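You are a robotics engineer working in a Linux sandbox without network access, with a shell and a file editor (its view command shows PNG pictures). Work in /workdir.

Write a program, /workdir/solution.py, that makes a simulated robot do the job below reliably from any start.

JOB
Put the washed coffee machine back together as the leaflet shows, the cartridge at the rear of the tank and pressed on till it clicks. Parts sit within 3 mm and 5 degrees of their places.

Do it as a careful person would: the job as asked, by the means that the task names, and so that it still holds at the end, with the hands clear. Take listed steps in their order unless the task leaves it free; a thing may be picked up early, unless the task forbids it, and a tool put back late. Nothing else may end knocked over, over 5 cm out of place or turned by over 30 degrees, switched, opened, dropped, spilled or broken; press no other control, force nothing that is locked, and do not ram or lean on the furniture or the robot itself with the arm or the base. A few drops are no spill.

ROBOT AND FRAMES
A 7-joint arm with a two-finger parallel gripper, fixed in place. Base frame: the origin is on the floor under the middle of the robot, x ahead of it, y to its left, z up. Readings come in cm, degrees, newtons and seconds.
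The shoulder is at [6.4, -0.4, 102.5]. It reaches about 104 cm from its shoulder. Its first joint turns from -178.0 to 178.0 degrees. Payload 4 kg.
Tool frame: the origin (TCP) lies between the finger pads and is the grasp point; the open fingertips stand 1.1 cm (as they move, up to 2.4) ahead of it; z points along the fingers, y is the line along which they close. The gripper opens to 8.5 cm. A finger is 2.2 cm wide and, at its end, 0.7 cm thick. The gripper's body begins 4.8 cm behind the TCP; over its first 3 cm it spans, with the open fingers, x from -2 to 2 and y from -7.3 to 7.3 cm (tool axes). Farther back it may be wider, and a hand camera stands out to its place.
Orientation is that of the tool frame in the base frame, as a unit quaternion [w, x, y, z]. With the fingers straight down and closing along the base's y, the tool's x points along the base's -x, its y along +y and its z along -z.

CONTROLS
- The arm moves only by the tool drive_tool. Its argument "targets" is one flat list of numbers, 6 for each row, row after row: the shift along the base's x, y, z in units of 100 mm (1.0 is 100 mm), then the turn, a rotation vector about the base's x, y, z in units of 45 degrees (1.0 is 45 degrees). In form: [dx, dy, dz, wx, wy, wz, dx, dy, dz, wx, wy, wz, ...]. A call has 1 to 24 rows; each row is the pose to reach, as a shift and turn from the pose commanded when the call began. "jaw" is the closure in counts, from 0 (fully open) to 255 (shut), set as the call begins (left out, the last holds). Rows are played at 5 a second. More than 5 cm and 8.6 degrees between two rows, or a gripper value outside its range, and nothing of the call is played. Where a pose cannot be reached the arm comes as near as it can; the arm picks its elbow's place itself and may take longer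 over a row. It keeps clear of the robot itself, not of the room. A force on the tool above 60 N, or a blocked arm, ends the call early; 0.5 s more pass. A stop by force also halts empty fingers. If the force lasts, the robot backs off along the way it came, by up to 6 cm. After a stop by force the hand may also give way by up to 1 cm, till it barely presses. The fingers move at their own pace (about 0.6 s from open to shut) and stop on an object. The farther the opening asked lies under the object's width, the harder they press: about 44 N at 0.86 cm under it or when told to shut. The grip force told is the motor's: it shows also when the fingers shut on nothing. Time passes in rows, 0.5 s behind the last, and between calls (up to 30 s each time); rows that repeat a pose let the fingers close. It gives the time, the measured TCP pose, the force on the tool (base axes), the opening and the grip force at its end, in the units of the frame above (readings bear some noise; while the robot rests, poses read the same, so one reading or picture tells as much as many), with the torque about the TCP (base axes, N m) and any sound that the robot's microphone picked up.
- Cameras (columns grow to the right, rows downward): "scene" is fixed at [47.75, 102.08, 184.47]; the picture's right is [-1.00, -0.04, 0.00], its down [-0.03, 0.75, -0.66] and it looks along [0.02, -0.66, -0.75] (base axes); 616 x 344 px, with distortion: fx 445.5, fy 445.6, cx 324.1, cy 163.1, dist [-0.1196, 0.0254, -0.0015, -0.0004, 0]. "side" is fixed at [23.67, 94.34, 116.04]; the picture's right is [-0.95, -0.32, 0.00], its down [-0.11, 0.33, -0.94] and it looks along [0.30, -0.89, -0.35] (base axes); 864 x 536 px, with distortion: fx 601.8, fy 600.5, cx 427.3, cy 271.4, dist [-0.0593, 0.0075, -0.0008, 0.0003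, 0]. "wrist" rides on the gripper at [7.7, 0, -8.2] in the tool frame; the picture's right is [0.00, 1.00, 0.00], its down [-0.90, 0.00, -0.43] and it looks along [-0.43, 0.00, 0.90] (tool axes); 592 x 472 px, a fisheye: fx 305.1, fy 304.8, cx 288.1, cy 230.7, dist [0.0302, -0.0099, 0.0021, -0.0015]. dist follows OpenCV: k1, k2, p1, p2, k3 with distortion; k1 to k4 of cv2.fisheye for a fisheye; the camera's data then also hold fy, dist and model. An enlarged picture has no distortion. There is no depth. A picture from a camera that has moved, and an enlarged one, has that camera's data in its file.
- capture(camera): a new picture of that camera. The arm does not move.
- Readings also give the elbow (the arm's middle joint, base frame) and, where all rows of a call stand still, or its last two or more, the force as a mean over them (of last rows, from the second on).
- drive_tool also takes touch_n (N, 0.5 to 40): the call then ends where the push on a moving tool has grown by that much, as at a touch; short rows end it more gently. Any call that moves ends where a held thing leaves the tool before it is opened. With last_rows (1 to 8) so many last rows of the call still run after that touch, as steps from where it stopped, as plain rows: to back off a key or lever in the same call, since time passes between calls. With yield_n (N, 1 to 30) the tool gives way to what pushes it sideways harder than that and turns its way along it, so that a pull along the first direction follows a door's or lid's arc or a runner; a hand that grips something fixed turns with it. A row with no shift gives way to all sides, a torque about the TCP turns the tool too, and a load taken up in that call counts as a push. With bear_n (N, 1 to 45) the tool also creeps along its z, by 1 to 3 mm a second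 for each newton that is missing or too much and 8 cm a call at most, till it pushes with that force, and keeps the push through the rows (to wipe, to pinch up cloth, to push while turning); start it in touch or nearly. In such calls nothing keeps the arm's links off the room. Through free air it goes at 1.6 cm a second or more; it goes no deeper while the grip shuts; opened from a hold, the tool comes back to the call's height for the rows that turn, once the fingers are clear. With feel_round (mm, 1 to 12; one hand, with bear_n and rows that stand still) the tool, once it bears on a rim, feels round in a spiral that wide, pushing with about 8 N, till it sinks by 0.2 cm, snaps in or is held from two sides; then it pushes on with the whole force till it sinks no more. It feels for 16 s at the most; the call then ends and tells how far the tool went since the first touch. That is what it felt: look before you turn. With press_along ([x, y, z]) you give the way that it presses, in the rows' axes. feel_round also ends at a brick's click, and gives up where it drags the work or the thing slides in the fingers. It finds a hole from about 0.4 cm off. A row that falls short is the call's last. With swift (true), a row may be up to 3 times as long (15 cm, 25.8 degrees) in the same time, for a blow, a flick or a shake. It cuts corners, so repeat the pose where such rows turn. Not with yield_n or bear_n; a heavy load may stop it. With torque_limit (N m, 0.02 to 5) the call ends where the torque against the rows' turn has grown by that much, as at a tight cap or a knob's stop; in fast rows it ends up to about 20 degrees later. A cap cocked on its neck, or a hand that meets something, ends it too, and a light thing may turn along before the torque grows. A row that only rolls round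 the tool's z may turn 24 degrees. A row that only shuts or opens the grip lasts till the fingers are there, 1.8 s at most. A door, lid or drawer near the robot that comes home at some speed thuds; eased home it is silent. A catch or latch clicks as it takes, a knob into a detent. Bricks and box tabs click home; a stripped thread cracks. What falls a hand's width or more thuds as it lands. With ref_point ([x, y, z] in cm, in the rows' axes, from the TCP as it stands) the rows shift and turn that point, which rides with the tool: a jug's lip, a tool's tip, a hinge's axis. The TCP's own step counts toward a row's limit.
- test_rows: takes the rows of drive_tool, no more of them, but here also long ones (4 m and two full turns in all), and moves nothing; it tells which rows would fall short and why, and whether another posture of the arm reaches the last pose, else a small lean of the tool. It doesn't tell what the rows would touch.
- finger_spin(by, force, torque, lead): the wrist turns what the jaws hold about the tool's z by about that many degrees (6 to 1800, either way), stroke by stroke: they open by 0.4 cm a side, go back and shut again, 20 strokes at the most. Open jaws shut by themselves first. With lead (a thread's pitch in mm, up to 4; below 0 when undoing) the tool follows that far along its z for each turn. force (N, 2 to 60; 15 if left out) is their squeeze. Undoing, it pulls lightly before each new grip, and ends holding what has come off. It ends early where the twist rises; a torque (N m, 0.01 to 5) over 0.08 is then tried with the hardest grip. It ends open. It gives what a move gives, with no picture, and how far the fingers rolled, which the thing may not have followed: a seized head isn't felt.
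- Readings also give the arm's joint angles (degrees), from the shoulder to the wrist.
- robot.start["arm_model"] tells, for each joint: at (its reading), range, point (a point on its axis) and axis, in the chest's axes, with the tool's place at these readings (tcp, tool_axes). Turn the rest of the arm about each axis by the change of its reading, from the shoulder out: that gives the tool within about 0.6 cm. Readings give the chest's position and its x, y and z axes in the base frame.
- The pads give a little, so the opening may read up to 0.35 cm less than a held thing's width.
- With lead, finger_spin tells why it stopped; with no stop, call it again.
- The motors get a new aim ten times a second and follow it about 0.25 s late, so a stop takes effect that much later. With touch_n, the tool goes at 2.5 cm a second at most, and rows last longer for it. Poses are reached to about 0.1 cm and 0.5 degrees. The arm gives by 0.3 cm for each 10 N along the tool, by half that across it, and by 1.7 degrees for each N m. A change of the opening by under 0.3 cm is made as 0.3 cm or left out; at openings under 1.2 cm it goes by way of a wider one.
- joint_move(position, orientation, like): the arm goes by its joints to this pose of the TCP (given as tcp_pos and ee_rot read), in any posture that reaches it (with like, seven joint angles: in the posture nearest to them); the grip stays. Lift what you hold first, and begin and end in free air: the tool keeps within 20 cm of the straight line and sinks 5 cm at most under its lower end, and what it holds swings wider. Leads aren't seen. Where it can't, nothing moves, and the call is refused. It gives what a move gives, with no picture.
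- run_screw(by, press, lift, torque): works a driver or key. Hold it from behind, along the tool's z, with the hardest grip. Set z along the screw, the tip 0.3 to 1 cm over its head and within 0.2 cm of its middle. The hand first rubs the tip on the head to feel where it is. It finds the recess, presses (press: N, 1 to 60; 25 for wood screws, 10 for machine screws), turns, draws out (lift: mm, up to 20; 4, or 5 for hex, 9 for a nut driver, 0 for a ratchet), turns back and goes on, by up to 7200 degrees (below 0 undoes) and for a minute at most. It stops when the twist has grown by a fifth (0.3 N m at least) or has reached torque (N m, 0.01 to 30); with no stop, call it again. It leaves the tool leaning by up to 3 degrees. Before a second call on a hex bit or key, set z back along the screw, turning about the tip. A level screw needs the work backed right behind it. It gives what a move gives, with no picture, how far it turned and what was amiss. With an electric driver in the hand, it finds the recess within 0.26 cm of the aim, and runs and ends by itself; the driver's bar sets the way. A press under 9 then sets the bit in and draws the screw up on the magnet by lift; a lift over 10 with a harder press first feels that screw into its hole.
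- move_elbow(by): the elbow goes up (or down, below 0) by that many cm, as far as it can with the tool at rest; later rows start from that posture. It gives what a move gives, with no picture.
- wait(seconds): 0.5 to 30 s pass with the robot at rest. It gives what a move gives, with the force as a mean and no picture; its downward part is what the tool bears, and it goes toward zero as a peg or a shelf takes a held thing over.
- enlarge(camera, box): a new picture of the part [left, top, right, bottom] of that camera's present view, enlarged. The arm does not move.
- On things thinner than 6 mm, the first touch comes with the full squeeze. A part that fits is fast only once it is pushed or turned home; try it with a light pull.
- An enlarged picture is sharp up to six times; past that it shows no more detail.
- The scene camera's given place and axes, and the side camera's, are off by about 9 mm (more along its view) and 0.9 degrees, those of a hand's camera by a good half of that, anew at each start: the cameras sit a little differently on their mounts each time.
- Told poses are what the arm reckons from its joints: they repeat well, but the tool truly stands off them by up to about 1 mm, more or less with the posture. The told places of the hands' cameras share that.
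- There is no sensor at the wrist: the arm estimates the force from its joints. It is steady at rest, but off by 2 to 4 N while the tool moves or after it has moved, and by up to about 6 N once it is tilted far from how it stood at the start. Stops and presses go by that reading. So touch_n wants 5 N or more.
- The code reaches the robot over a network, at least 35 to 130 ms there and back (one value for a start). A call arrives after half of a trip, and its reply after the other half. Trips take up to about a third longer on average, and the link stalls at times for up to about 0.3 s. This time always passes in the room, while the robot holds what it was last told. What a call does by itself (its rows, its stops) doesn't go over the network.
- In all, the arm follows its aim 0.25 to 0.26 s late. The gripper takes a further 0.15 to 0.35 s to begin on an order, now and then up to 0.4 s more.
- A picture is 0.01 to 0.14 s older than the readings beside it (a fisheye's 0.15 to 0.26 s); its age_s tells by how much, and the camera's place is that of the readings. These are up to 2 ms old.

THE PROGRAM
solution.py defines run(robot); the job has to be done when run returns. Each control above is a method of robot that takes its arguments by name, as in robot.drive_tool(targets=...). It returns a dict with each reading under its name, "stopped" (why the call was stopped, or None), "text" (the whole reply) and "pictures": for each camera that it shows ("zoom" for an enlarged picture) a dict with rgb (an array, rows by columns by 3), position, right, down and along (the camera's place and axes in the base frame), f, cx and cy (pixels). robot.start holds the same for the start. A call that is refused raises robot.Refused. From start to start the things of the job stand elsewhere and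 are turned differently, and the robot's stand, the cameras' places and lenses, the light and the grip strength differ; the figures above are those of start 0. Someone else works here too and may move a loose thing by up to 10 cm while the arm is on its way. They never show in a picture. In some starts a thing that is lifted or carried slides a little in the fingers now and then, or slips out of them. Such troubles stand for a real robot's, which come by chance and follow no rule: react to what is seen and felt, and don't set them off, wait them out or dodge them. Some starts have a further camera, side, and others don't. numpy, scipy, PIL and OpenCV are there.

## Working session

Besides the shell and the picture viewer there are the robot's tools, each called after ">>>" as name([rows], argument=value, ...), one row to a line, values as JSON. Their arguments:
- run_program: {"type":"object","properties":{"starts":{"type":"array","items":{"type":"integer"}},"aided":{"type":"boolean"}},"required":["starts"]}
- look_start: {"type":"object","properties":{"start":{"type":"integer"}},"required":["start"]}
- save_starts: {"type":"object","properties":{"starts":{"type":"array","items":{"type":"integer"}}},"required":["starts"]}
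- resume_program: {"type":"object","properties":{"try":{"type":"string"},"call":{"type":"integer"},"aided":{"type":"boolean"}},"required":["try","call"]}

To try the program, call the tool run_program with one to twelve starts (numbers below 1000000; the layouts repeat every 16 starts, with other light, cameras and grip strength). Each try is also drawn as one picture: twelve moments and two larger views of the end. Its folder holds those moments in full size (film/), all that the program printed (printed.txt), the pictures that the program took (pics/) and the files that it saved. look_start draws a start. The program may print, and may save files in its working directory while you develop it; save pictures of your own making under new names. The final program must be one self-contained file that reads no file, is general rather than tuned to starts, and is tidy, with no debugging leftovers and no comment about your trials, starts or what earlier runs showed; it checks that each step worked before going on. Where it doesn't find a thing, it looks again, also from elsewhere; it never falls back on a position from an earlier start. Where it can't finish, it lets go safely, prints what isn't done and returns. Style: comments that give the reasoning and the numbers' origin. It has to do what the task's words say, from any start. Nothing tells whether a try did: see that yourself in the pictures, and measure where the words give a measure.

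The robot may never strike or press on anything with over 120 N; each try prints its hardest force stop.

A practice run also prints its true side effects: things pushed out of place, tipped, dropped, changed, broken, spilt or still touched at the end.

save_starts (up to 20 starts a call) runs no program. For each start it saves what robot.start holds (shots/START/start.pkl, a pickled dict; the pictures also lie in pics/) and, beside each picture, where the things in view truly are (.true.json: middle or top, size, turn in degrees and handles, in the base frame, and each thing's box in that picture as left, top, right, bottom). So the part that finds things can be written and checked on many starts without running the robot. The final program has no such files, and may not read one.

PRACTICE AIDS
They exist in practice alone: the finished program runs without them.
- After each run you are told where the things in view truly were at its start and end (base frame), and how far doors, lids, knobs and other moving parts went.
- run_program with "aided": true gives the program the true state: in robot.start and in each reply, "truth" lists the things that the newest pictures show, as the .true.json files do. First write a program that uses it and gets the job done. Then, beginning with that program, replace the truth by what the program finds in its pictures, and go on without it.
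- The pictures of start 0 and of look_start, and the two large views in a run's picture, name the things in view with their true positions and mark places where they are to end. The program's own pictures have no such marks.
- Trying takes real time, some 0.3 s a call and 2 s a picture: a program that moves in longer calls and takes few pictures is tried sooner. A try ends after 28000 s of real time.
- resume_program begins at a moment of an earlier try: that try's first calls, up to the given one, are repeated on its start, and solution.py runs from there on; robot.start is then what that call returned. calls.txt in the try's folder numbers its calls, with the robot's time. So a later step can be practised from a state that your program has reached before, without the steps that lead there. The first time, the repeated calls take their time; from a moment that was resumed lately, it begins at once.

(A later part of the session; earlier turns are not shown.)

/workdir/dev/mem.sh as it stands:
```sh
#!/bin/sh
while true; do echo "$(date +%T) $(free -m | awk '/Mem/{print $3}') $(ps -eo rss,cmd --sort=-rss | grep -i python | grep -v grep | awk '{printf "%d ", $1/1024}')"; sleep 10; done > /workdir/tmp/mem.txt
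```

>>> run_program(starts=[1016,1017,1018,1019,1020,1021,1024,1025,1026,1028], aided=true)

```text
start 1016: the program ran to its end; ended at 1992 s after 939 calls; force stops 0; side effects: none; picture: runs/022_start1016/film.png
truly, at the start (base frame, cm): coffee machine middle [61.1, 0.8, 82.5], turned -74.0 degrees; water tank middle [59.5, 23.9, 79.0], turned -176.0 degrees; riser pipe middle [44.8, 22.8, 80.2], turned -85.0 degrees; tank lid middle [75.7, 34.5, 75.2], turned -146.0 degrees; coffee jug middle [65.9, -22.5, 78.0], turned -94.0 degrees; jug lid middle [66.0, -35.0, 75.1], turned -90.0 degrees; mixing tube middle [45.4, 15.9, 78.6], turned -85.0 degrees; basket bracket middle [42.3, -3.2, 75.4], turned -91.0 degrees; filter basket middle [38.8, -26.5, 77.0], turned 29.0 degrees; mesh filter middle [61.4, -49.7, 76.3], turned 155.0 degrees; basket lid middle [53.1, -37.1, 75.8], turned -68.0 degrees; outlet arm middle [51.2, 44.0, 75.2], turned 120.0 degrees; coffee scoop middle [38.9, 39.9, 74.9], turned 151.0 degrees; filter cartridge middle [40.4, 33.2, 75.3], turned -104.0 degrees; drying block middle [45.4, 15.9, 75.6], turned -85.0 degrees
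truly, at the end (base frame, cm): coffee machine middle [61.1, 0.8, 82.5], turned -74.0 degrees; water tank middle [58.8, 8.9, 90.0], turned -74.0 degrees; riser pipe middle [58.8, 9.0, 91.2], turned -60.0 degrees; tank lid middle [58.9, 8.9, 95.6], turned 106.0 degrees; coffee jug middle [63.3, -5.9, 80.6], turned -70.0 degrees; jug lid middle [62.6, -4.1, 85.0], turned -10.0 degrees; mixing tube middle [62.6, -4.0, 82.8], turned 79.0 degrees; basket bracket middle [61.8, -1.7, 89.3], turned -74.0 degrees; filter basket middle [62.5, -4.2, 90.2], turned 16.0 degrees; mesh filter middle [62.6, -4.2, 90.0], turned -40.0 degrees; basket lid middle [62.6, -4.3, 94.5], turned 41.0 degrees; outlet arm middle [60.7, 2.5, 97.3], turned -74.0 degrees; coffee scoop middle [55.5, 1.5, 81.2], turned -74.0 degrees; filter cartridge middle [61.9, 9.8, 89.8], turned -142.0 degrees; drying block middle [45.3, 15.8, 75.6], turned -85.0 degrees
truly, parts that move: microwave start button slides from 0 (shut) to 2 (open) mm: -0 at the start, -0 to -0 on the way, -0 at the end
[336] HEARD 336 thud basket
[339] DROP basket h 20 went 16 z 3.0 tilt 0 
[339] Trying again: the basket has slipped out of the fingers.
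[394] HEARD 394 thud mesh
[397] DROP mesh h 23 went 14 z 2.3 tilt 180 
[397] Trying again: the mesh has slipped out of the fingers.
[494] DROP basket lid h 23 went 28 z 2.2 tilt 140 
[494] Trying again: the basket lid has slipped out of the fingers.
[551] Trying again: the block is not where it was.
[559] Trying again: the block is not where it was.
[567] Trying again: the block is not where it was.
[613] Trying again: the scoop is not where it was.
[663] DROP scoop h 25 went 10 z 1.0 tilt 87 
[663] Trying again: the scoop has slipped out of the fingers.
[753] DROP outlet arm h 25 went 13 z 2.8 tilt 93 
[753] Trying again: the outlet arm has slipped out of the fingers.
[862] The outlet arm doesn't sit well and is set right.
[894] The outlet arm doesn't sit well and is set right.
[937] Not done: basket lid, outlet arm.
[939] OFF: jug [ 0.21  0.27 -0.03] yaw 4 tilt 0; mesh [ 0.22  0.06 -0.03] yaw 0 tilt 2; basket lid [ 0.32  0.04 -0.03] yaw 0 tilt 2
[939] calls 939 time 1989.1 cpu 306

start 1017: the program ran to its end; ended at 809 s after 417 calls; force stops 0; side effects: cm mesh on the floor; picture: runs/022_start1017/film.png
truly, at the start (base frame, cm): coffee machine middle [64.0, 2.1, 82.5], turned -80.0 degrees; water tank middle [63.4, 24.7, 79.0], turned 97.0 degrees; riser pipe middle [51.1, 34.0, 80.2], turned -89.0 degrees; tank lid middle [62.8, 35.5, 75.2], turned -61.0 degrees; coffee jug middle [72.3, -24.5, 78.0], turned 74.0 degrees; jug lid middle [52.4, -46.1, 75.1], turned -46.0 degrees; mixing tube middle [51.2, 27.0, 78.6], turned -89.0 degrees; basket bracket middle [47.6, -12.8, 75.4], turned -91.0 degrees; filter basket middle [46.1, -28.9, 77.0], turned -10.0 degrees; mesh filter middle [48.2, 7.4, 76.3], turned 147.0 degrees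; basket lid middle [59.3, -31.0, 75.8], turned 94.0 degrees; outlet arm middle [42.8, 36.7, 75.2], turned 92.0 degrees; coffee scoop middle [76.3, 25.1, 74.9], turned 96.0 degrees; filter cartridge middle [61.1, 47.0, 75.3], turned -154.0 degrees; drying block middle [51.2, 27.0, 75.6], turned -89.0 degrees
truly, at the end (base frame, cm): coffee machine middle [64.0, 2.1, 82.5], turned -80.0 degrees; water tank middle [62.4, 10.5, 90.0], turned -80.0 degrees; riser pipe middle [62.4, 10.4, 91.2], turned 100.0 degrees; tank lid middle [62.5, 10.5, 95.6], turned -80.0 degrees; coffee jug middle [65.2, -4.7, 80.6], turned -80.0 degrees; jug lid middle [64.9, -2.8, 85.0], turned 175.0 degrees; mixing tube middle [64.9, -2.9, 82.8], turned 85.0 degrees; basket bracket middle [64.4, -0.5, 89.3], turned -80.0 degrees; filter basket middle [64.9, -2.9, 90.2], turned -31.0 degrees; mesh filter middle [78.3, -43.9, 2.8], turned 52.0 degrees; basket lid middle [59.3, -31.0, 75.8], turned 94.0 degrees; outlet arm middle [42.8, 36.7, 75.2], turned 92.0 degrees; coffee scoop middle [76.3, 25.1, 74.9], turned 96.0 degrees; filter cartridge middle [65.6, 11.0, 89.8], turned 153.0 degrees
truly, parts that move: microwave start button slides from 0 (shut) to 2 (open) mm: -0 at the start, -0 to -0 on the way, -0 at the end
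[345] HEARD 345 thud, thud, thud, thud mesh
[348] DROP mesh h 23 went 57 z -71.2 tilt 73 
[348] Trying again: the mesh has slipped out of the fingers.
[414] Stopping: the mesh is nowhere to be seen.
[415] Not done: mesh, basket lid, scoop, outlet arm.
[417] OFF: mesh [ 42.78   6.09 -87.23] yaw 0 tilt 73; basket lid [ 26.78 -10.38 -18.73] yaw 0 tilt 0; scoop [-18.31  21.31  -6.4 ] yaw 176 tilt 90; outlet arm [-36.01 -14.87 -21.9 ] yaw 172 tilt 0
[417] calls 417 time 808.4 cpu 116

start 1018: the program ran to its end; ended at 1001 s after 517 calls; force stops 0; side effects: cm scoop on the floor; picture: runs/022_start1018/film.png
truly, at the start (base frame, cm): coffee machine middle [59.4, -6.3, 82.5], turned -92.0 degrees; water tank middle [59.0, 15.4, 79.0], turned -98.0 degrees; riser pipe middle [42.6, 33.8, 80.2], turned -98.0 degrees; tank lid middle [72.1, 31.0, 75.2], turned 95.0 degrees; coffee jug middle [63.6, -32.6, 78.0], turned -172.0 degrees; jug lid middle [66.9, -45.8, 75.1], turned -67.0 degrees; mixing tube middle [41.7, 26.9, 78.6], turned -98.0 degrees; basket bracket middle [40.5, -17.8, 75.4], turned -147.0 degrees; filter basket middle [44.6, -32.5, 77.0], turned -70.0 degrees; mesh filter middle [42.3, 1.2, 76.3], turned -84.0 degrees; basket lid middle [52.9, -45.1, 75.8], turned -96.0 degrees; outlet arm middle [75.8, 15.7, 75.2], turned 81.0 degrees; coffee scoop middle [49.8, 13.2, 74.9], turned -3.0 degrees; filter cartridge middle [65.9, 40.6, 75.3], turned -52.0 degrees; drying block middle [41.7, 26.9, 75.6], turned -98.0 degrees
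truly, at the end (base frame, cm): coffee machine middle [59.4, -6.3, 82.5], turned -92.0 degrees; water tank middle [59.7, 2.2, 90.0], turned -92.0 degrees; riser pipe middle [59.7, 2.2, 91.2], turned -92.0 degrees; tank lid middle [59.8, 2.3, 95.6], turned 87.0 degrees; coffee jug middle [59.2, -13.2, 80.6], turned -92.0 degrees; jug lid middle [59.3, -11.4, 85.0], turned -100.0 degrees; mixing tube middle [59.3, -11.4, 82.8], turned -92.0 degrees; basket bracket middle [59.3, -8.9, 89.3], turned -92.0 degrees; filter basket middle [59.3, -11.2, 90.2], turned 25.0 degrees; mesh filter middle [59.2, -11.1, 90.0], turned 111.0 degrees; basket lid middle [59.3, -11.2, 94.5], turned -87.0 degrees; outlet arm middle [75.8, 15.7, 75.2], turned 81.0 degrees; coffee scoop middle [21.3, 46.5, 0.9], turned -174.0 degrees; filter cartridge middle [62.9, 2.1, 89.7], turned 179.0 degrees
truly, parts that move: microwave start button slides from 0 (shut) to 2 (open) mm: -0 at the start, -0 to -0 on the way, -0 at the end
[365] HEARD 365 thud basket lid
[368] DROP basket lid h 23 went 26 z 1.9 tilt 0 
[368] Trying again: the basket lid has slipped out of the fingers.
[442] HEARD 442 thud, thud None
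[445] Trying again: the scoop is not where it was.
[514] Stopping: the scoop is nowhere to be seen.
[515] Not done: scoop, outlet arm.
[517] OFF: scoop [-49.24 -34.72 -80.4 ] yaw -82 tilt 90; outlet arm [-20.81  15.62 -21.9 ] yaw 173 tilt 0
[517] calls 517 time 1000.6 cpu 283

start 1019: the program ran to its end; ended at 374 s after 186 calls; force stops 0; side effects: none; picture: runs/022_start1019/film.png
truly, at the start (base frame, cm): coffee machine middle [55.3, 41.6, 82.5], turned -49.0 degrees; water tank middle [39.2, 52.9, 79.0], turned 149.0 degrees; riser pipe middle [18.0, 51.6, 80.2], turned -40.0 degrees; tank lid middle [35.5, 70.0, 75.2], turned -26.0 degrees; coffee jug middle [77.2, 29.6, 78.0], turned -69.0 degrees; jug lid middle [84.6, 13.1, 75.1], turned 99.0 degrees; mixing tube middle [23.3, 47.1, 78.6], turned -40.0 degrees; basket bracket middle [47.3, 18.2, 75.4], turned -47.0 degrees; filter basket middle [59.3, 4.7, 77.0], turned -75.0 degrees; mesh filter middle [63.8, 20.8, 76.3], turned -63.0 degrees; basket lid middle [73.8, -4.2, 75.8], turned -175.0 degrees; outlet arm middle [36.6, 30.7, 75.2], turned -171.0 degrees; coffee scoop middle [6.9, 58.1, 74.9], turned 58.0 degrees; filter cartridge middle [15.4, 66.5, 75.3], turned -176.0 degrees; drying block middle [23.3, 47.1, 75.6], turned -40.0 degrees
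truly, at the end (base frame, cm): coffee machine middle [55.3, 41.6, 82.5], turned -49.0 degrees; water tank middle [49.8, 48.0, 90.0], turned -49.0 degrees; riser pipe middle [18.0, 51.6, 80.2], turned -40.0 degrees; tank lid middle [35.5, 70.0, 75.2], turned -26.0 degrees; coffee jug middle [77.2, 29.6, 78.0], turned -69.0 degrees; jug lid middle [84.6, 13.1, 75.1], turned 99.0 degrees; mixing tube middle [23.3, 47.1, 78.6], turned -40.0 degrees; basket bracket middle [47.3, 18.2, 75.4], turned -47.0 degrees; filter basket middle [59.3, 4.7, 77.0], turned -75.0 degrees; mesh filter middle [63.8, 20.8, 76.3], turned -63.0 degrees; basket lid middle [73.8, -4.2, 75.8], turned -175.0 degrees; outlet arm middle [36.6, 30.7, 75.2], turned -171.0 degrees; coffee scoop middle [6.9, 58.1, 74.9], turned 58.0 degrees; filter cartridge middle [34.8, 54.6, 78.3], turned 176.0 degrees
[108] HEARD 108 thud cartridge
[108] Trying again: the cartridge has slipped out of the fingers.
[183] Stopping: the cartridge is nowhere to be seen.
[184] Not done: cartridge, pipe, tank lid, jug, jug lid, tube, bracket, basket, mesh, basket lid, scoop, outlet arm.
[186] OFF: cartridge [-14.76 -10.14 -11.4 ] yaw 0 tilt 0; pipe [-23.52 -21.59 -11.  ] yaw 0 tilt 0; tank lid [-25.92   3.69 -20.47] yaw 23 tilt 0; jug [16.59  8.66 -2.63] yaw -20 tilt 0; jug lid [35.73  3.42 -9.9 ] yaw 0 tilt 0; tube [-30.14 -20.54  -4.2 ] yaw 0 tilt 0; bracket [  9.82 -21.39 -13.99] yaw 2 tilt 0; basket [ 25.47 -21.19 -13.27] yaw 0 tilt 0; mesh [ 16.27  -7.23 -13.73] yaw 0 tilt 0; basket lid [ 41.7  -16.09 -18.73] yaw 0 tilt 0; scoop [-42.01 -20.5   -6.4 ] yaw 107 tilt 90; outlet arm [ -2.29 -21.26 -21.9 ] yaw -122 tilt 0
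[186] calls 186 time 373.8 cpu 69

start 1020: the program ran to its end; ended at 1011 s after 493 calls; force stops 0; side effects: none; picture: runs/022_start1020/film.png
truly, at the start (base frame, cm): coffee machine middle [67.9, 17.8, 82.5], turned -89.0 degrees; water tank middle [74.8, 36.7, 79.0], turned -98.0 degrees; riser pipe middle [50.2, 52.2, 80.2], turned -85.0 degrees; tank lid middle [65.5, 57.1, 75.2], turned 8.0 degrees; coffee jug middle [76.6, -3.3, 78.0], turned 8.0 degrees; jug lid middle [65.5, -34.3, 75.1], turned -176.0 degrees; mixing tube middle [50.9, 45.2, 78.6], turned -85.0 degrees; basket bracket middle [51.9, -0.4, 75.4], turned -91.0 degrees; filter basket middle [52.3, -19.1, 77.0], turned 108.0 degrees; mesh filter middle [63.0, -0.4, 76.3], turned -95.0 degrees; basket lid middle [72.4, -16.9, 75.8], turned -99.0 degrees; outlet arm middle [51.7, 23.2, 75.2], turned -140.0 degrees; coffee scoop middle [48.4, 35.6, 75.1], turned -166.0 degrees; filter cartridge middle [62.0, 42.1, 75.3], turned 67.0 degrees; drying block middle [50.9, 45.2, 75.6], turned -85.0 degrees
truly, at the end (base frame, cm): coffee machine middle [67.9, 17.8, 82.5], turned -89.0 degrees; water tank middle [67.7, 26.4, 90.0], turned -89.0 degrees; riser pipe middle [67.7, 26.4, 91.2], turned -179.0 degrees; tank lid middle [67.7, 26.4, 95.6], turned -89.0 degrees; coffee jug middle [68.3, 10.8, 80.6], turned -88.0 degrees; jug lid middle [68.3, 12.9, 85.0], turned -12.0 degrees; mixing tube middle [68.2, 12.9, 82.8], turned 92.0 degrees; basket bracket middle [68.0, 15.2, 89.3], turned -89.0 degrees; filter basket middle [52.1, -32.0, 77.0], turned 142.0 degrees; mesh filter middle [65.3, -0.1, 76.3], turned 15.0 degrees; basket lid middle [72.4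, -16.9, 75.8], turned -99.0 degrees; outlet arm middle [51.7, 23.2, 75.2], turned -140.0 degrees; coffee scoop middle [48.4, 35.6, 75.1], turned -166.0 degrees; filter cartridge middle [70.9, 26.5, 89.8], turned -166.0 degrees
truly, parts that move: microwave start button slides from 0 (shut) to 2 (open) mm: -0 at the start, -0 to -0 on the way, -0 at the end
[311] HEARD 311 thud bracket
[314] DROP bracket h 23 went 13 z 0.6 tilt 170 
[314] Trying again: the bracket has slipped out of the fingers.
[349] HEARD 349 thud None
[418] DROP basket h 20 went 43 z 3.0 tilt 180 
[418] Trying again: the basket has slipped out of the fingers.
[490] Stopping: the basket is nowhere to be seen.
[491] Not done: basket, mesh, basket lid, scoop, outlet arm.
[493] OFF: jug [ 0.17  0.28 -0.03] yaw 1 tilt 0; jug lid [-0.09  0.31  0.  ] yaw 0 tilt 0; tube [-0.1   0.21 -0.  ] yaw 0 tilt 0; basket [ 44.52 -16.67 -13.27] yaw 0 tilt 180; mesh [ 12.85  -2.91 -13.73] yaw 0 tilt 0; basket lid [ 29.77   3.89 -18.73] yaw 0 tilt 0; scoop [-15.94 -13.99  -6.2 ] yaw -77 tilt 86; outlet arm [ -3.93 -16.1  -21.9 ] yaw -51 tilt 0
[493] calls 493 time 1010.7 cpu 134

start 1021: the program ran to its end; ended at 1425 s after 677 calls; force stops 0; side effects: cm bracket on the floor; picture: runs/022_start1021/film.png
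truly, at the start (base frame, cm): coffee machine middle [67.3, 0.5, 82.5], turned -91.0 degrees; water tank middle [66.3, 19.5, 79.0], turned -74.0 degrees; riser pipe middle [49.3, 29.8, 80.2], turned -81.0 degrees; tank lid middle [53.2, 3.8, 75.2], turned 150.0 degrees; coffee jug middle [79.6, -21.8, 78.0], turned 171.0 degrees; jug lid middle [76.7, -43.4, 75.1], turned 121.0 degrees; mixing tube middle [50.3, 22.9, 78.6], turned -81.0 degrees; basket bracket middle [52.4, -11.7, 75.4], turned -92.0 degrees; filter basket middle [52.9, -26.2, 77.0], turned -81.0 degrees; mesh filter middle [64.2, -22.4, 76.3], turned -95.0 degrees; basket lid middle [62.1, -42.0, 75.8], turned -143.0 degrees; outlet arm middle [78.1, 26.6, 75.2], turned 112.0 degrees; coffee scoop middle [79.3, 7.9, 74.9], turned -45.0 degrees; filter cartridge middle [60.4, 46.3, 75.3], turned -41.0 degrees
truly, at the end (base frame, cm): coffee machine middle [67.3, 0.5, 82.5], turned -91.0 degrees; water tank middle [67.5, 9.0, 90.0], turned -91.0 degrees; riser pipe middle [67.4, 9.0, 91.2], turned 114.0 degrees; tank lid middle [67.5, 9.0, 95.6], turned -91.0 degrees; coffee jug middle [67.2, -6.4, 80.6], turned -92.0 degrees; jug lid middle [67.4, -4.6, 85.0], turned 28.0 degrees; mixing tube middle [67.4, -4.6, 82.8], turned 65.0 degrees; basket bracket middle [36.8, -24.1, 0.6], turned 47.0 degrees; filter basket middle [52.9, -26.2, 77.0], turned -81.0 degrees; mesh filter middle [64.2, -22.4, 76.3], turned -95.0 degrees; basket lid middle [62.1, -42.0, 75.8], turned -143.0 degrees; outlet arm middle [78.1, 26.6, 75.2], turned 112.0 degrees; coffee scoop middle [79.3, 7.9, 74.9], turned -45.0 degrees; filter cartridge middle [70.6, 8.9, 89.8], turned 66.0 degrees
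truly, parts that move: microwave start button slides from 0 (shut) to 2 (open) mm: -0 at the start, -0 to -0 on the way, -0 at the end
[104] HEARD 104 thud cartridge
[107] DROP cartridge h 23 went 2 z 16.0 tilt 31 
[107] Trying again: the cartridge has slipped out of the fingers.
[185] HEARD 185 thud pipe
[188] DROP pipe h 26 went 6 z 2.6 tilt 69 
[188] Trying again: the pipe has slipped out of the fingers.
[253] HEARD 253 thud tank lid
[256] DROP tank lid h 25 went 10 z 1.2 tilt 180 
[256] Trying again: the tank lid has slipped out of the fingers.
[293] Trying again: the tank lid has slipped out of the fingers.
[340] Trying again: the jug is not where it was.
[368] HEARD 368 thud jug
[371] DROP jug h 16 went 7 z 5.8 tilt 20 
[371] Trying again: the jug has slipped out of the fingers.
[443] DROP jug lid h 14 went 1 z 11.6 tilt 5 
[443] Trying again: the jug lid has slipped out of the fingers.
[503] The jug lid doesn't sit well and is set right.
[545] HEARD 545 thud, thud tube
[548] DROP tube h 23 went 13 z 0.8 tilt 86 
[548] Trying again: the tube has slipped out of the fingers.
[604] HEARD 604 thud, thud bracket
[607] DROP bracket h 19 went 36 z -73.4 tilt 170 
[607] Trying again: the bracket has slipped out of the fingers.
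[674] Stopping: the bracket is nowhere to be seen.
[675] Not done: bracket, basket, mesh, basket lid, scoop, outlet arm.
[677] OFF: bracket [ 22.53 -30.07 -88.79] yaw 138 tilt 170; basket [ 21.95 -13.93 -13.27] yaw 0 tilt 0; mesh [ 17.95  -2.7  -13.73] yaw 0 tilt 0; basket lid [ 37.58  -4.46 -18.73] yaw 0 tilt 0; scoop [-5.41 17.07 -6.4 ] yaw 46 tilt 90; outlet arm [-24.53  10.34 -21.9 ] yaw -157 tilt 0
[677] calls 677 time 1425.1 cpu 317

start 1024: the program ran to its end; ended at 1971 s after 975 calls; force stops 0; side effects: cm arm on the floor; picture: runs/022_start1024/film.png
truly, at the start (base frame, cm): coffee machine middle [64.1, 0.5, 82.5], turned -98.0 degrees; water tank middle [76.9, 21.0, 79.0], turned -115.0 degrees; riser pipe middle [48.5, 34.5, 80.2], turned -90.0 degrees; tank lid middle [66.4, 38.0, 75.2], turned -22.0 degrees; coffee jug middle [72.1, -21.5, 78.0], turned -87.0 degrees; jug lid middle [70.2, -44.0, 75.1], turned -160.0 degrees; mixing tube middle [48.5, 27.5, 78.6], turned -90.0 degrees; basket bracket middle [44.3, -12.1, 75.4], turned 141.0 degrees; filter basket middle [46.5, -34.7, 77.0], turned 117.0 degrees; mesh filter middle [60.3, -22.6, 76.3], turned 79.0 degrees; basket lid middle [59.0, -33.5, 75.8], turned -90.0 degrees; outlet arm middle [48.2, 7.6, 75.2], turned 88.0 degrees; coffee scoop middle [53.7, 46.4, 74.9], turned -43.0 degrees; filter cartridge middle [57.3, 23.6, 75.3], turned 75.0 degrees
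truly, at the end (base frame, cm): coffee machine middle [64.1, 0.5, 82.5], turned -98.0 degrees; water tank middle [65.3, 8.9, 90.0], turned -98.0 degrees; riser pipe middle [65.3, 8.9, 91.2], turned -98.0 degrees; tank lid middle [65.4, 8.9, 95.6], turned -98.0 degrees; coffee jug middle [63.2, -6.3, 80.6], turned -98.0 degrees; jug lid middle [63.6, -4.4, 85.0], turned -136.0 degrees; mixing tube middle [63.6, -4.4, 82.8], turned -94.0 degrees; basket bracket middle [63.7, -2.0, 89.3], turned -98.0 degrees; filter basket middle [63.4, -4.4, 90.2], turned -119.0 degrees; mesh filter middle [63.4, -4.4, 90.0], turned 36.0 degrees; basket lid middle [63.3, -4.6, 94.5], turned 77.0 degrees; outlet arm middle [26.6, -16.6, 1.1], turned -91.0 degrees; coffee scoop middle [59.2, 3.5, 81.3], turned -98.0 degrees; filter cartridge middle [68.4, 8.4, 89.8], turned 178.0 degrees
truly, parts that move: microwave start button slides from 0 (shut) to 2 (open) mm: -0 at the start, -0 to -0 on the way, -0 at the end
[205] Trying again: the jug has slipped out of the fingers.
[206] Trying again: the arm was stopped on its way: stopped in row 1: the held thing left the tool; the commanded pose is now the measured one.
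[352] DROP bracket h 19 went 16 z 1.8 tilt 180 
[352] Trying again: the bracket has slipped out of the fingers.
[402] Trying again: the bracket has slipped out of the fingers.
[459] DROP basket h 20 went 13 z 5.2 tilt 141 
[459] Trying again: the basket has slipped out of the fingers.
[499] Trying again: there is no free way for the arm.
[554] Trying again: the mesh is not where it was.
[582] HEARD 582 thud mesh
[585] DROP mesh h 23 went 22 z 2.3 tilt 0 
[585] Trying again: the mesh has slipped out of the fingers.
[641] Trying again: the basket lid has slipped out of the fingers.
[670] HEARD 670 thud basket lid
[673] DROP basket lid h 22 went 30 z 2.2 tilt 140 
[673] Trying again: the basket lid has slipped out of the fingers.
[772] HEARD 772 thud, thud, thud scoop
[775] DROP scoop h 24 went 6 z 0.9 tilt 90 
[775] Trying again: the scoop has slipped out of the fingers.
[791] Trying again: the scoop is not where it was.
[820] Trying again: the block is not where it was.
[828] HEARD 828 thud scoop
[828] Trying again: the scoop has slipped out of the fingers.
[907] Trying again: the outlet arm is not where it was.
[972] Stopping: the outlet arm is nowhere to be seen.
[973] Not done: outlet arm.
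[975] OFF: outlet arm [ 23.9  -34.76 -96.  ] yaw 7 tilt 90
[975] calls 975 time 1970.9 cpu 333

start 1025: the program ran to its end; ended at 1115 s after 522 calls; force stops 0; side effects: none; picture: runs/022_start1025/film.png
truly, at the start (base frame, cm): coffee machine middle [68.8, 2.3, 82.5], turned -96.0 degrees; water tank middle [67.4, 22.6, 79.0], turned -90.0 degrees; riser pipe middle [53.5, 34.5, 80.2], turned -90.0 degrees; tank lid middle [81.0, 28.3, 75.2], turned 31.0 degrees; coffee jug middle [74.2, -25.2, 78.0], turned -87.0 degrees; jug lid middle [74.7, -41.6, 75.1], turned -76.0 degrees; mixing tube middle [53.5, 27.5, 78.6], turned -90.0 degrees; basket bracket middle [50.4, -11.5, 75.4], turned 165.0 degrees; filter basket middle [50.9, -25.1, 77.0], turned -78.0 degrees; mesh filter middle [63.7, -18.9, 76.3], turned -89.0 degrees; basket lid middle [55.7, -39.3, 75.8], turned 5.0 degrees; outlet arm middle [53.9, 4.6, 75.2], turned 107.0 degrees; coffee scoop middle [57.6, 35.6, 74.9], turned 17.0 degrees; filter cartridge middle [62.8, 41.8, 75.3], turned 93.0 degrees; drying block middle [53.5, 27.5, 75.6], turned -90.0 degrees
truly, at the end (base frame, cm): coffee machine middle [68.8, 2.3, 82.5], turned -96.0 degrees; water tank middle [69.7, 10.7, 90.0], turned -97.0 degrees; riser pipe middle [69.7, 10.7, 91.2], turned -127.0 degrees; tank lid middle [69.7, 10.7, 95.6], turned 83.0 degrees; coffee jug middle [68.1, -4.7, 80.6], turned -96.0 degrees; jug lid middle [68.4, -2.6, 85.0], turned 36.0 degrees; mixing tube middle [68.4, -2.7, 82.8], turned -99.0 degrees; basket bracket middle [49.6, 5.7, 75.2], turned -151.0 degrees; filter basket middle [50.9, -25.1, 77.0], turned -78.0 degrees; mesh filter middle [63.7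, -18.9, 76.3], turned -89.0 degrees; basket lid middle [55.7, -39.3, 75.8], turned 5.0 degrees; outlet arm middle [53.3, 4.6, 75.2], turned 112.0 degrees; coffee scoop middle [57.6, 35.6, 74.9], turned 17.0 degrees; filter cartridge middle [72.9, 10.3, 89.8], turned 156.0 degrees; drying block middle [53.5, 27.5, 75.6], turned -90.0 degrees
[251] Trying again: the tank lid stops 2.1 cm short.
[259] Trying again: the tank lid stops 2.1 cm short.
[391] Trying again: the bracket is not where it was.
[421] DROP bracket h 22 went 15 z 1.2 tilt 164 
[421] Trying again: the bracket has slipped out of the fingers.
[519] Stopping: the bracket is nowhere to be seen.
[520] Not done: bracket, basket, mesh, basket lid, scoop, outlet arm.
[522] OFF: bracket [ -3.97 -19.45 -14.19] yaw -55 tilt 164; basket [ 24.12 -14.94 -13.27] yaw 0 tilt 0; mesh [ 16.62  -2.86 -13.73] yaw 0 tilt 0; basket lid [ 37.74  -8.68 -18.73] yaw 0 tilt 0; scoop [-29.75  -9.42  -6.4 ] yaw 113 tilt 90; outlet arm [  1.08 -15.66 -21.9 ] yaw -152 tilt 0
[522] calls 522 time 1115.2 cpu 302

start 1026: the program ran to its end; ended at 1048 s after 505 calls; force stops 0; side effects: none; picture: runs/022_start1026/film.png
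truly, at the start (base frame, cm): coffee machine middle [55.3, 1.0, 82.5], turned -75.0 degrees; water tank middle [75.4, 14.0, 79.0], turned -128.0 degrees; riser pipe middle [46.8, 35.7, 80.2], turned -102.0 degrees; tank lid middle [70.0, 25.4, 75.2], turned -94.0 degrees; coffee jug middle [60.9, -26.1, 78.0], turned -105.0 degrees; jug lid middle [63.7, -40.3, 75.1], turned -98.0 degrees; mixing tube middle [45.4, 28.8, 78.6], turned -102.0 degrees; basket bracket middle [38.0, -12.1, 75.4], turned -90.0 degrees; filter basket middle [36.0, -26.7, 77.0], turned 63.0 degrees; mesh filter middle [48.2, -21.9, 76.3], turned -85.0 degrees; basket lid middle [45.7, -44.0, 75.8], turned 172.0 degrees; outlet arm middle [37.3, 5.0, 75.2], turned 130.0 degrees; coffee scoop middle [33.7, 38.7, 74.9], turned 60.0 degrees; filter cartridge middle [52.8, 51.3, 75.3], turned -121.0 degrees; drying block middle [45.4, 28.8, 75.6], turned -102.0 degrees
truly, at the end (base frame, cm): coffee machine middle [55.3, 1.0, 82.5], turned -75.0 degrees; water tank middle [53.2, 9.2, 90.0], turned -75.0 degrees; riser pipe middle [53.2, 9.1, 91.2], turned -18.0 degrees; tank lid middle [53.3, 9.1, 95.6], turned -75.0 degrees; coffee jug middle [57.1, -5.7, 80.6], turned -75.0 degrees; jug lid middle [56.6, -3.8, 85.0], turned -101.0 degrees; mixing tube middle [54.8, 1.8, 84.7], turned 117.0 degrees; basket bracket middle [38.0, -12.1, 75.4], turned -90.0 degrees; filter basket middle [36.0, -26.7, 77.0], turned 63.0 degrees; mesh filter middle [48.2, -21.9, 76.3], turned -85.0 degrees; basket lid middle [45.7, -44.0, 75.8], turned 172.0 degrees; outlet arm middle [37.3, 5.0, 75.2], turned 130.0 degrees; coffee scoop middle [33.7, 38.7, 74.9], turned 60.0 degrees; filter cartridge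 middle [56.3, 10.0, 89.8], turned -11.0 degrees
truly, parts that move: microwave start button slides from 0 (shut) to 2 (open) mm: -0 at the start, -0 to -0 on the way, -0 at the end
[58] DROP tank h 13 went 0 z 16.9 tilt 1 
[117] DROP cartridge h 23 went 0 z 25.4 tilt 1 
[119] Trying again: a move was refused: row 1 steps farther than a row can; nothing moved.
[162] HEARD 162 thud pipe
[165] DROP pipe h 26 went 9 z 0.6 tilt 90 
[165] Trying again: the pipe has slipped out of the fingers.
[180] Trying again: the pipe is not in its seat.
[235] HEARD 235 thud tank lid
[238] DROP tank lid h 25 went 14 z 1.2 tilt 180 
[238] Trying again: the tank lid has slipped out of the fingers.
[326] HEARD 326 thud jug
[329] DROP jug h 17 went 0 z 7.2 tilt 0 
[329] Trying again: the jug has slipped out of the fingers.
[405] DROP jug lid h 14 went 0 z 11.6 tilt 5 
[405] Trying again: the jug lid has slipped out of the fingers.
[473] HEARD 473 thud tube
[476] DROP tube h 26 went 0 z 10.7 tilt 0 
[476] Trying again: the tube has slipped out of the fingers.
[502] Trying again: no grip gets the tube to its place.
[502] Trying again: no grip gets the tube to its place.
[502] Trying again: no grip gets the tube to its place.
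[502] Trying again: no grip gets the tube to its place.
[502] Trying again: no grip gets the tube to its place.
[502] Trying again: no grip gets the tube to its place.
[502] Trying again: no grip gets the tube to its place.
[502] Trying again: no grip gets the tube to its place.
[502] Stopping: trying again is of no use.
[503] Not done: tube, bracket, basket, mesh, basket lid, scoop, outlet arm.
[505] OFF: tank lid [ 0.16  0.16 -0.07] yaw 0 tilt 0; tube [-5.9  -0.28  1.9 ] yaw 0 tilt 0; bracket [  5.58 -20.1  -13.99] yaw -15 tilt 0; basket [ 16.76 -25.81 -13.27] yaw 0 tilt 0; mesh [ 15.28 -12.79 -13.73] yaw 0 tilt 0; basket lid [ 35.98 -20.92 -18.73] yaw 0 tilt 0; scoop [-39.81  -5.91  -6.4 ] yaw 135 tilt 90; outlet arm [ -6.77 -16.35 -21.9 ] yaw -155 tilt 0
[505] calls 505 time 1048.0 cpu 1019

start 1028: the program ran to its end; ended at 613 s after 308 calls; force stops 0; side effects: none; picture: runs/022_start1028/film.png
truly, at the start (base frame, cm): coffee machine middle [68.0, 15.1, 82.5], turned -95.0 degrees; water tank middle [66.5, 40.1, 79.0], turned -86.0 degrees; riser pipe middle [46.9, 47.5, 80.2], turned -95.0 degrees; tank lid middle [67.2, 52.3, 75.2], turned -22.0 degrees; coffee jug middle [71.0, -6.4, 78.0], turned -90.0 degrees; jug lid middle [72.2, -24.0, 75.1], turned 141.0 degrees; mixing tube middle [46.4, 40.5, 78.6], turned -95.0 degrees; basket bracket middle [48.0, 1.4, 75.4], turned -88.0 degrees; filter basket middle [46.2, -16.8, 77.0], turned -128.0 degrees; mesh filter middle [58.5, -6.0, 76.3], turned -103.0 degrees; basket lid middle [59.5, -18.1, 75.8], turned -81.0 degrees; outlet arm middle [50.1, 18.6, 75.2], turned -62.0 degrees; coffee scoop middle [51.0, 46.5, 75.0], turned -11.0 degrees; filter cartridge middle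 [49.6, 62.5, 75.3], turned 122.0 degrees; drying block middle [46.4, 40.5, 75.6], turned -95.0 degrees
truly, at the end (base frame, cm): coffee machine middle [68.0, 15.1, 82.5], turned -95.0 degrees; water tank middle [68.7, 23.5, 90.0], turned -95.0 degrees; riser pipe middle [46.9, 47.5, 80.2], turned -95.0 degrees; tank lid middle [67.2, 52.3, 75.2], turned -22.0 degrees; coffee jug middle [71.0, -6.4, 78.0], turned -90.0 degrees; jug lid middle [72.2, -24.0, 75.1], turned 141.0 degrees; mixing tube middle [46.4, 40.5, 78.6], turned -95.0 degrees; basket bracket middle [48.0, 1.4, 75.4], turned -88.0 degrees; filter basket middle [46.2, -16.8, 77.0], turned -128.0 degrees; mesh filter middle [58.5, -6.0, 76.3], turned -103.0 degrees; basket lid middle [59.5, -18.1, 75.8], turned -81.0 degrees; outlet arm middle [50.1, 18.6, 75.2], turned -62.0 degrees; coffee scoop middle [51.0, 46.5, 75.0], turned -11.0 degrees; filter cartridge middle [65.7, 25.0, 91.3], turned -178.0 degrees
truly, parts that move: microwave start button slides from 0 (shut) to 2 (open) mm: -0 at the start, -0 to -0 on the way, -0 at the end
[57] DROP tank h 14 went 0 z 16.9 tilt 0 
[61] Trying again: the hand met something on its way down.
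[76] Trying again: the hand met something on its way down.
[101] Trying again: the hand met something on its way down.
[178] Trying again: the cartridge is not where it was.
[186] Trying again: the cartridge is not where it was.
[230] HEARD 230 thud cartridge
[233] DROP cartridge h 23 went 2 z 17.3 tilt 23 
[233] Trying again: the cartridge has slipped out of the fingers.
[305] Stopping: the cartridge is nowhere to be seen.
[306] Not done: cartridge, pipe, tank lid, jug, jug lid, tube, bracket, basket, mesh, basket lid, scoop, outlet arm.
[308] OFF: cartridge [-1.16 -6.35  1.6 ] yaw 0 tilt 23; pipe [-21.94 -23.84 -11.  ] yaw 0 tilt 0; tank lid [-28.49  -4.04 -20.47] yaw 73 tilt 0; jug [14.32  4.86 -2.63] yaw 5 tilt 0; jug lid [33.59  7.59 -9.9 ] yaw 0 tilt 0; tube [-28.42 -23.73  -4.2 ] yaw 0 tilt 0; bracket [ 12.8  -18.73 -13.99] yaw 7 tilt 0; basket [ 28.68 -18.94 -13.27] yaw 0 tilt 0; mesh [ 16.85  -7.62 -13.73] yaw 0 tilt 0; basket lid [ 28.81  -5.57 -18.73] yaw 0 tilt 0; scoop [-27.6  -14.47  -6.3 ] yaw 84 tilt 86; outlet arm [ -0.18 -18.14 -21.9 ] yaw 33 tilt 0
[308] calls 308 time 612.8 cpu 100
```

```bash
cd /workdir; pkill -f mem.sh; sort -k2 -n -r tmp/mem.txt | head -3; W=200 ./lg 022_start1018 415 446 'fit [a-z ]* sup|view|> (travel|refit|line_up|next|let_go)' | head -60
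```

```text
[ 415 773.4] < refit 0.10125355179559514 scoop: d[ 0.08 0.03 -0.04] yaw -0.0 tilt 90.0/90 (0.0s)
[ 416 773.4] < refit 0.363140274475466 machine: d[ 0.16 -0.06 -0.04] yaw 0.6 tilt 0.0/0 (0.2s)
[ 417 782.8] . drive 8 {'touch_n': 12.0} [49.76 11.16 82.53] F [1.8 1. 0.2] w 1.8 q [ -2 36 -4 107 -29 39 110] 
[ 418 782.8] < refit 0.040959018280651696 scoop: d[ 0.06 0.07 -0.04] yaw -0.0 tilt 90.0/90 (0.0s)
[ 419 785.8] . drive 12 {'touch_n': 7.0} [49.82 12.34 79.29] F [-0.3 -0.6 0.4] w 1.8 q [ -2 40 -6 109 -30 34 110] 
[ 420 785.8] < refit 0.027530987342181252 scoop: d[ 0.04 0.08 -0.04] yaw 0.0 tilt 90.0/90 (0.0s)
[ 421 788.4] . drive 10 {'touch_n': 7.0} [49.77 13.22 77.01] F [ 2.1 -0.6 -0.3] w 1.8 q [ -1 43 -7 109 -31 30 110] 
[ 422 790.6] . drive 5 {'jaw': 255} [49.88 13.15 77. ] F [ 1.67 -0.35 -0.12] w 0.8 q [ -1 43 -7 109 -31 30 110] 
[ 423 791.9] . drive 4 [49.88 13.25 78.24] F [ 1.2 0.1 -1.5] w 0.8 q [ -1 41 -6 108 -30 32 109] 
[ 424 791.9] < refit_held 0.6098639869392691 scoop: d[0.01 0.06 0. ] yaw 0.3 tilt 89.9/90 (0.1s)
[ 424 791.9] < take scoop: d[0.01 0.06 0. ] yaw 0.3 tilt 89.9/90; machine: d[ 0.16 -0.06 -0.04] yaw 0.6 tilt 0.0/0 (5.3s)
[ 424 791.9] > put scoop
[ 424 791.9] < next_step block[70f2.0 c7.1] block[0 c0.0] machine[0f2.0 c2.6] grips [-0.03 -0.17 3.94]a-0w0.8/c0.0 [0. 0. 8.25]a-90w1.8/c0.7 (1.9s)
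[ 425 795.5] . drive 4 [49.82 13.18 87.53] F [ 1.3 -0.6 -1.2] w 0.8 q [ 2 30 -2 105 -26 46 102] 
[ 426 797.1] . drive 4 [49.77 13.23 96.67] F [ 0.8 -0.3 -1.6] w 0.8 q [ 3 22 -1 97 -22 60 95] 
[ 427 798.9] . joint 0 [47.26 17.09 93.74] F [ 0.2 -0.9 -0.1] w 0.8 q [22 35 2 80 -2 79 77] 
[ 428 800.6] . joint 0 [44.77 20.81 90.72] F [ 0.5 -0.2 1.2] w 0.8 q [41 45 1 75 17 88 64] 
[ 429 802.4] . joint 0 [42.25 24.51 87.74] F [-0.9 -1.5 0.1] w 0.8 q [59 52 0 83 38 87 47] 
[ 430 804.5] . joint 0 [39.98 28.22 84.82] F [-2.3 -2.8 -0.3] w 0.8 q [ 76 58 0 100 61 80 20] 
[ 431 804.5] < refit 0.3039447045165499 (0.1s)
[ 432 806.1] . drive 3 {'touch_n': 12.0} [40.07 28.19 83.12] F [-1.4 -1.3 0.6] w 0.8 q [ 76 61 0 100 61 79 18] 
[ 433 806.1] < refit_held 0.7013968741191141 scoop: d[ 0.07 0.02 -0.08] yaw 0.3 tilt 0.2/0 (0.0s)
[ 433 806.1] < refit 0.218820560011849 (0.0s)
[ 433 806.1] < line_up None scoop: d[ 0.07 0.02 -0.08] yaw 0.3 tilt 0.2/0; machine: d[ 0.16 -0.06 -0.04] yaw 0.6 tilt 0.0/0 (0.1s)
[ 434 807.4] . drive 3 [39.93 28.26 83.13] F [-1.5 -1.1 0.9] w 0.8 q [ 76 60 0 100 61 79 18] 
[ 434 807.4] > lower scoop
[ 435 809.5] . drive 8 {'touch_n': 7.0} [39.9 28.19 81.64] F [-2. -2.5 0.3] w 0.8 q [ 77 62 0 100 62 78 17] 
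[ 436 811.9] . drive 9 {'touch_n': 7.0} [39.9 28.19 81.11] F [-1.6 -1. 0.6] w 0.8 q [76 63 0 99 61 78 17] 
[ 436 811.9] < lower 0 (0.0s)
[ 437 813.8] . drive 5 {'jaw': 198} [39.89 28.19 81.1 ] F [-1.69 -1.06 0.41] w 1.96 q [76 63 0 99 61 78 17] 
[ 438 816.1] . drive 9 [35.53 31.65 83.17] F [-1.1 -1.5 0.4] w 1.96 q [81 62 -3 94 56 84 20] 
[ 439 816.1] < refit 1.8185907124895477 scoop: d[ 2.54 -1.85 -2.83] yaw 12.8 tilt 8.7/30 (0.2s)
[ 439 816.1] < put scoop: d[ 2.54 -1.85 -2.83] yaw 12.8 tilt 8.7/30; machine: d[ 0.16 -0.06 -0.04] yaw 0.6 tilt 0.0/0 (2.7s)
[ 439 816.1] > take scoop
[ 439 816.1] < next_step block[9 c0.0] machine[0f2.0 c2.6] grips [0. 0. 8.25]a-90w1.8/c0.7 (0.2s)
[ 440 817.9] . drive 4 [35.45 31.64 94.8 ] F [-2.4 -0.8 -1.9] w 1.96 q [80 48 -4 96 56 92 30] 
[ 441 820.9] . joint 0 [39.84 28.47 90.9 ] F [-1. 0.8 -1.4] w 1.96 q [ 45 26 -1 101 12 53 12] 
[ 442 822.9] . drive 5 {'jaw': 171} [39.84 28.48 90.9 ] F [-1.11 0.68 -1.12] w 2.76 q [ 45 26 -1 101 12 53 12] [('heard', 'thud, thud')]
[ 442 822.9] PRINT HEARD 442 thud, thud None
[ 443 822.9] < refit 0.1195454575296517 (0.2s)
[ 444 823.8] . drive 1 {'touch_n': 12.0} [39.75 28.47 90.8 ] F [ 0.2 -0.4 -1.9] w 2.76 q [ 45 26 -1 101 12 53 11] 
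[ 445 823.8] <! refit Trouble('the scoop is not where it was')
[ 445 823.8] <! take Trouble('the scoop is not where it was')
[ 445 823.8] PRINT Trying again: the scoop is not where it was.
[ 446 826.0] . joint 0 [ 36.67 23.97 112.55] F [-0.1 0.2 -1.3] w 2.76 q [42 2 2 91 2 75 -9] sort: cannot read: tmp/mem.txt: No such file or directory
```

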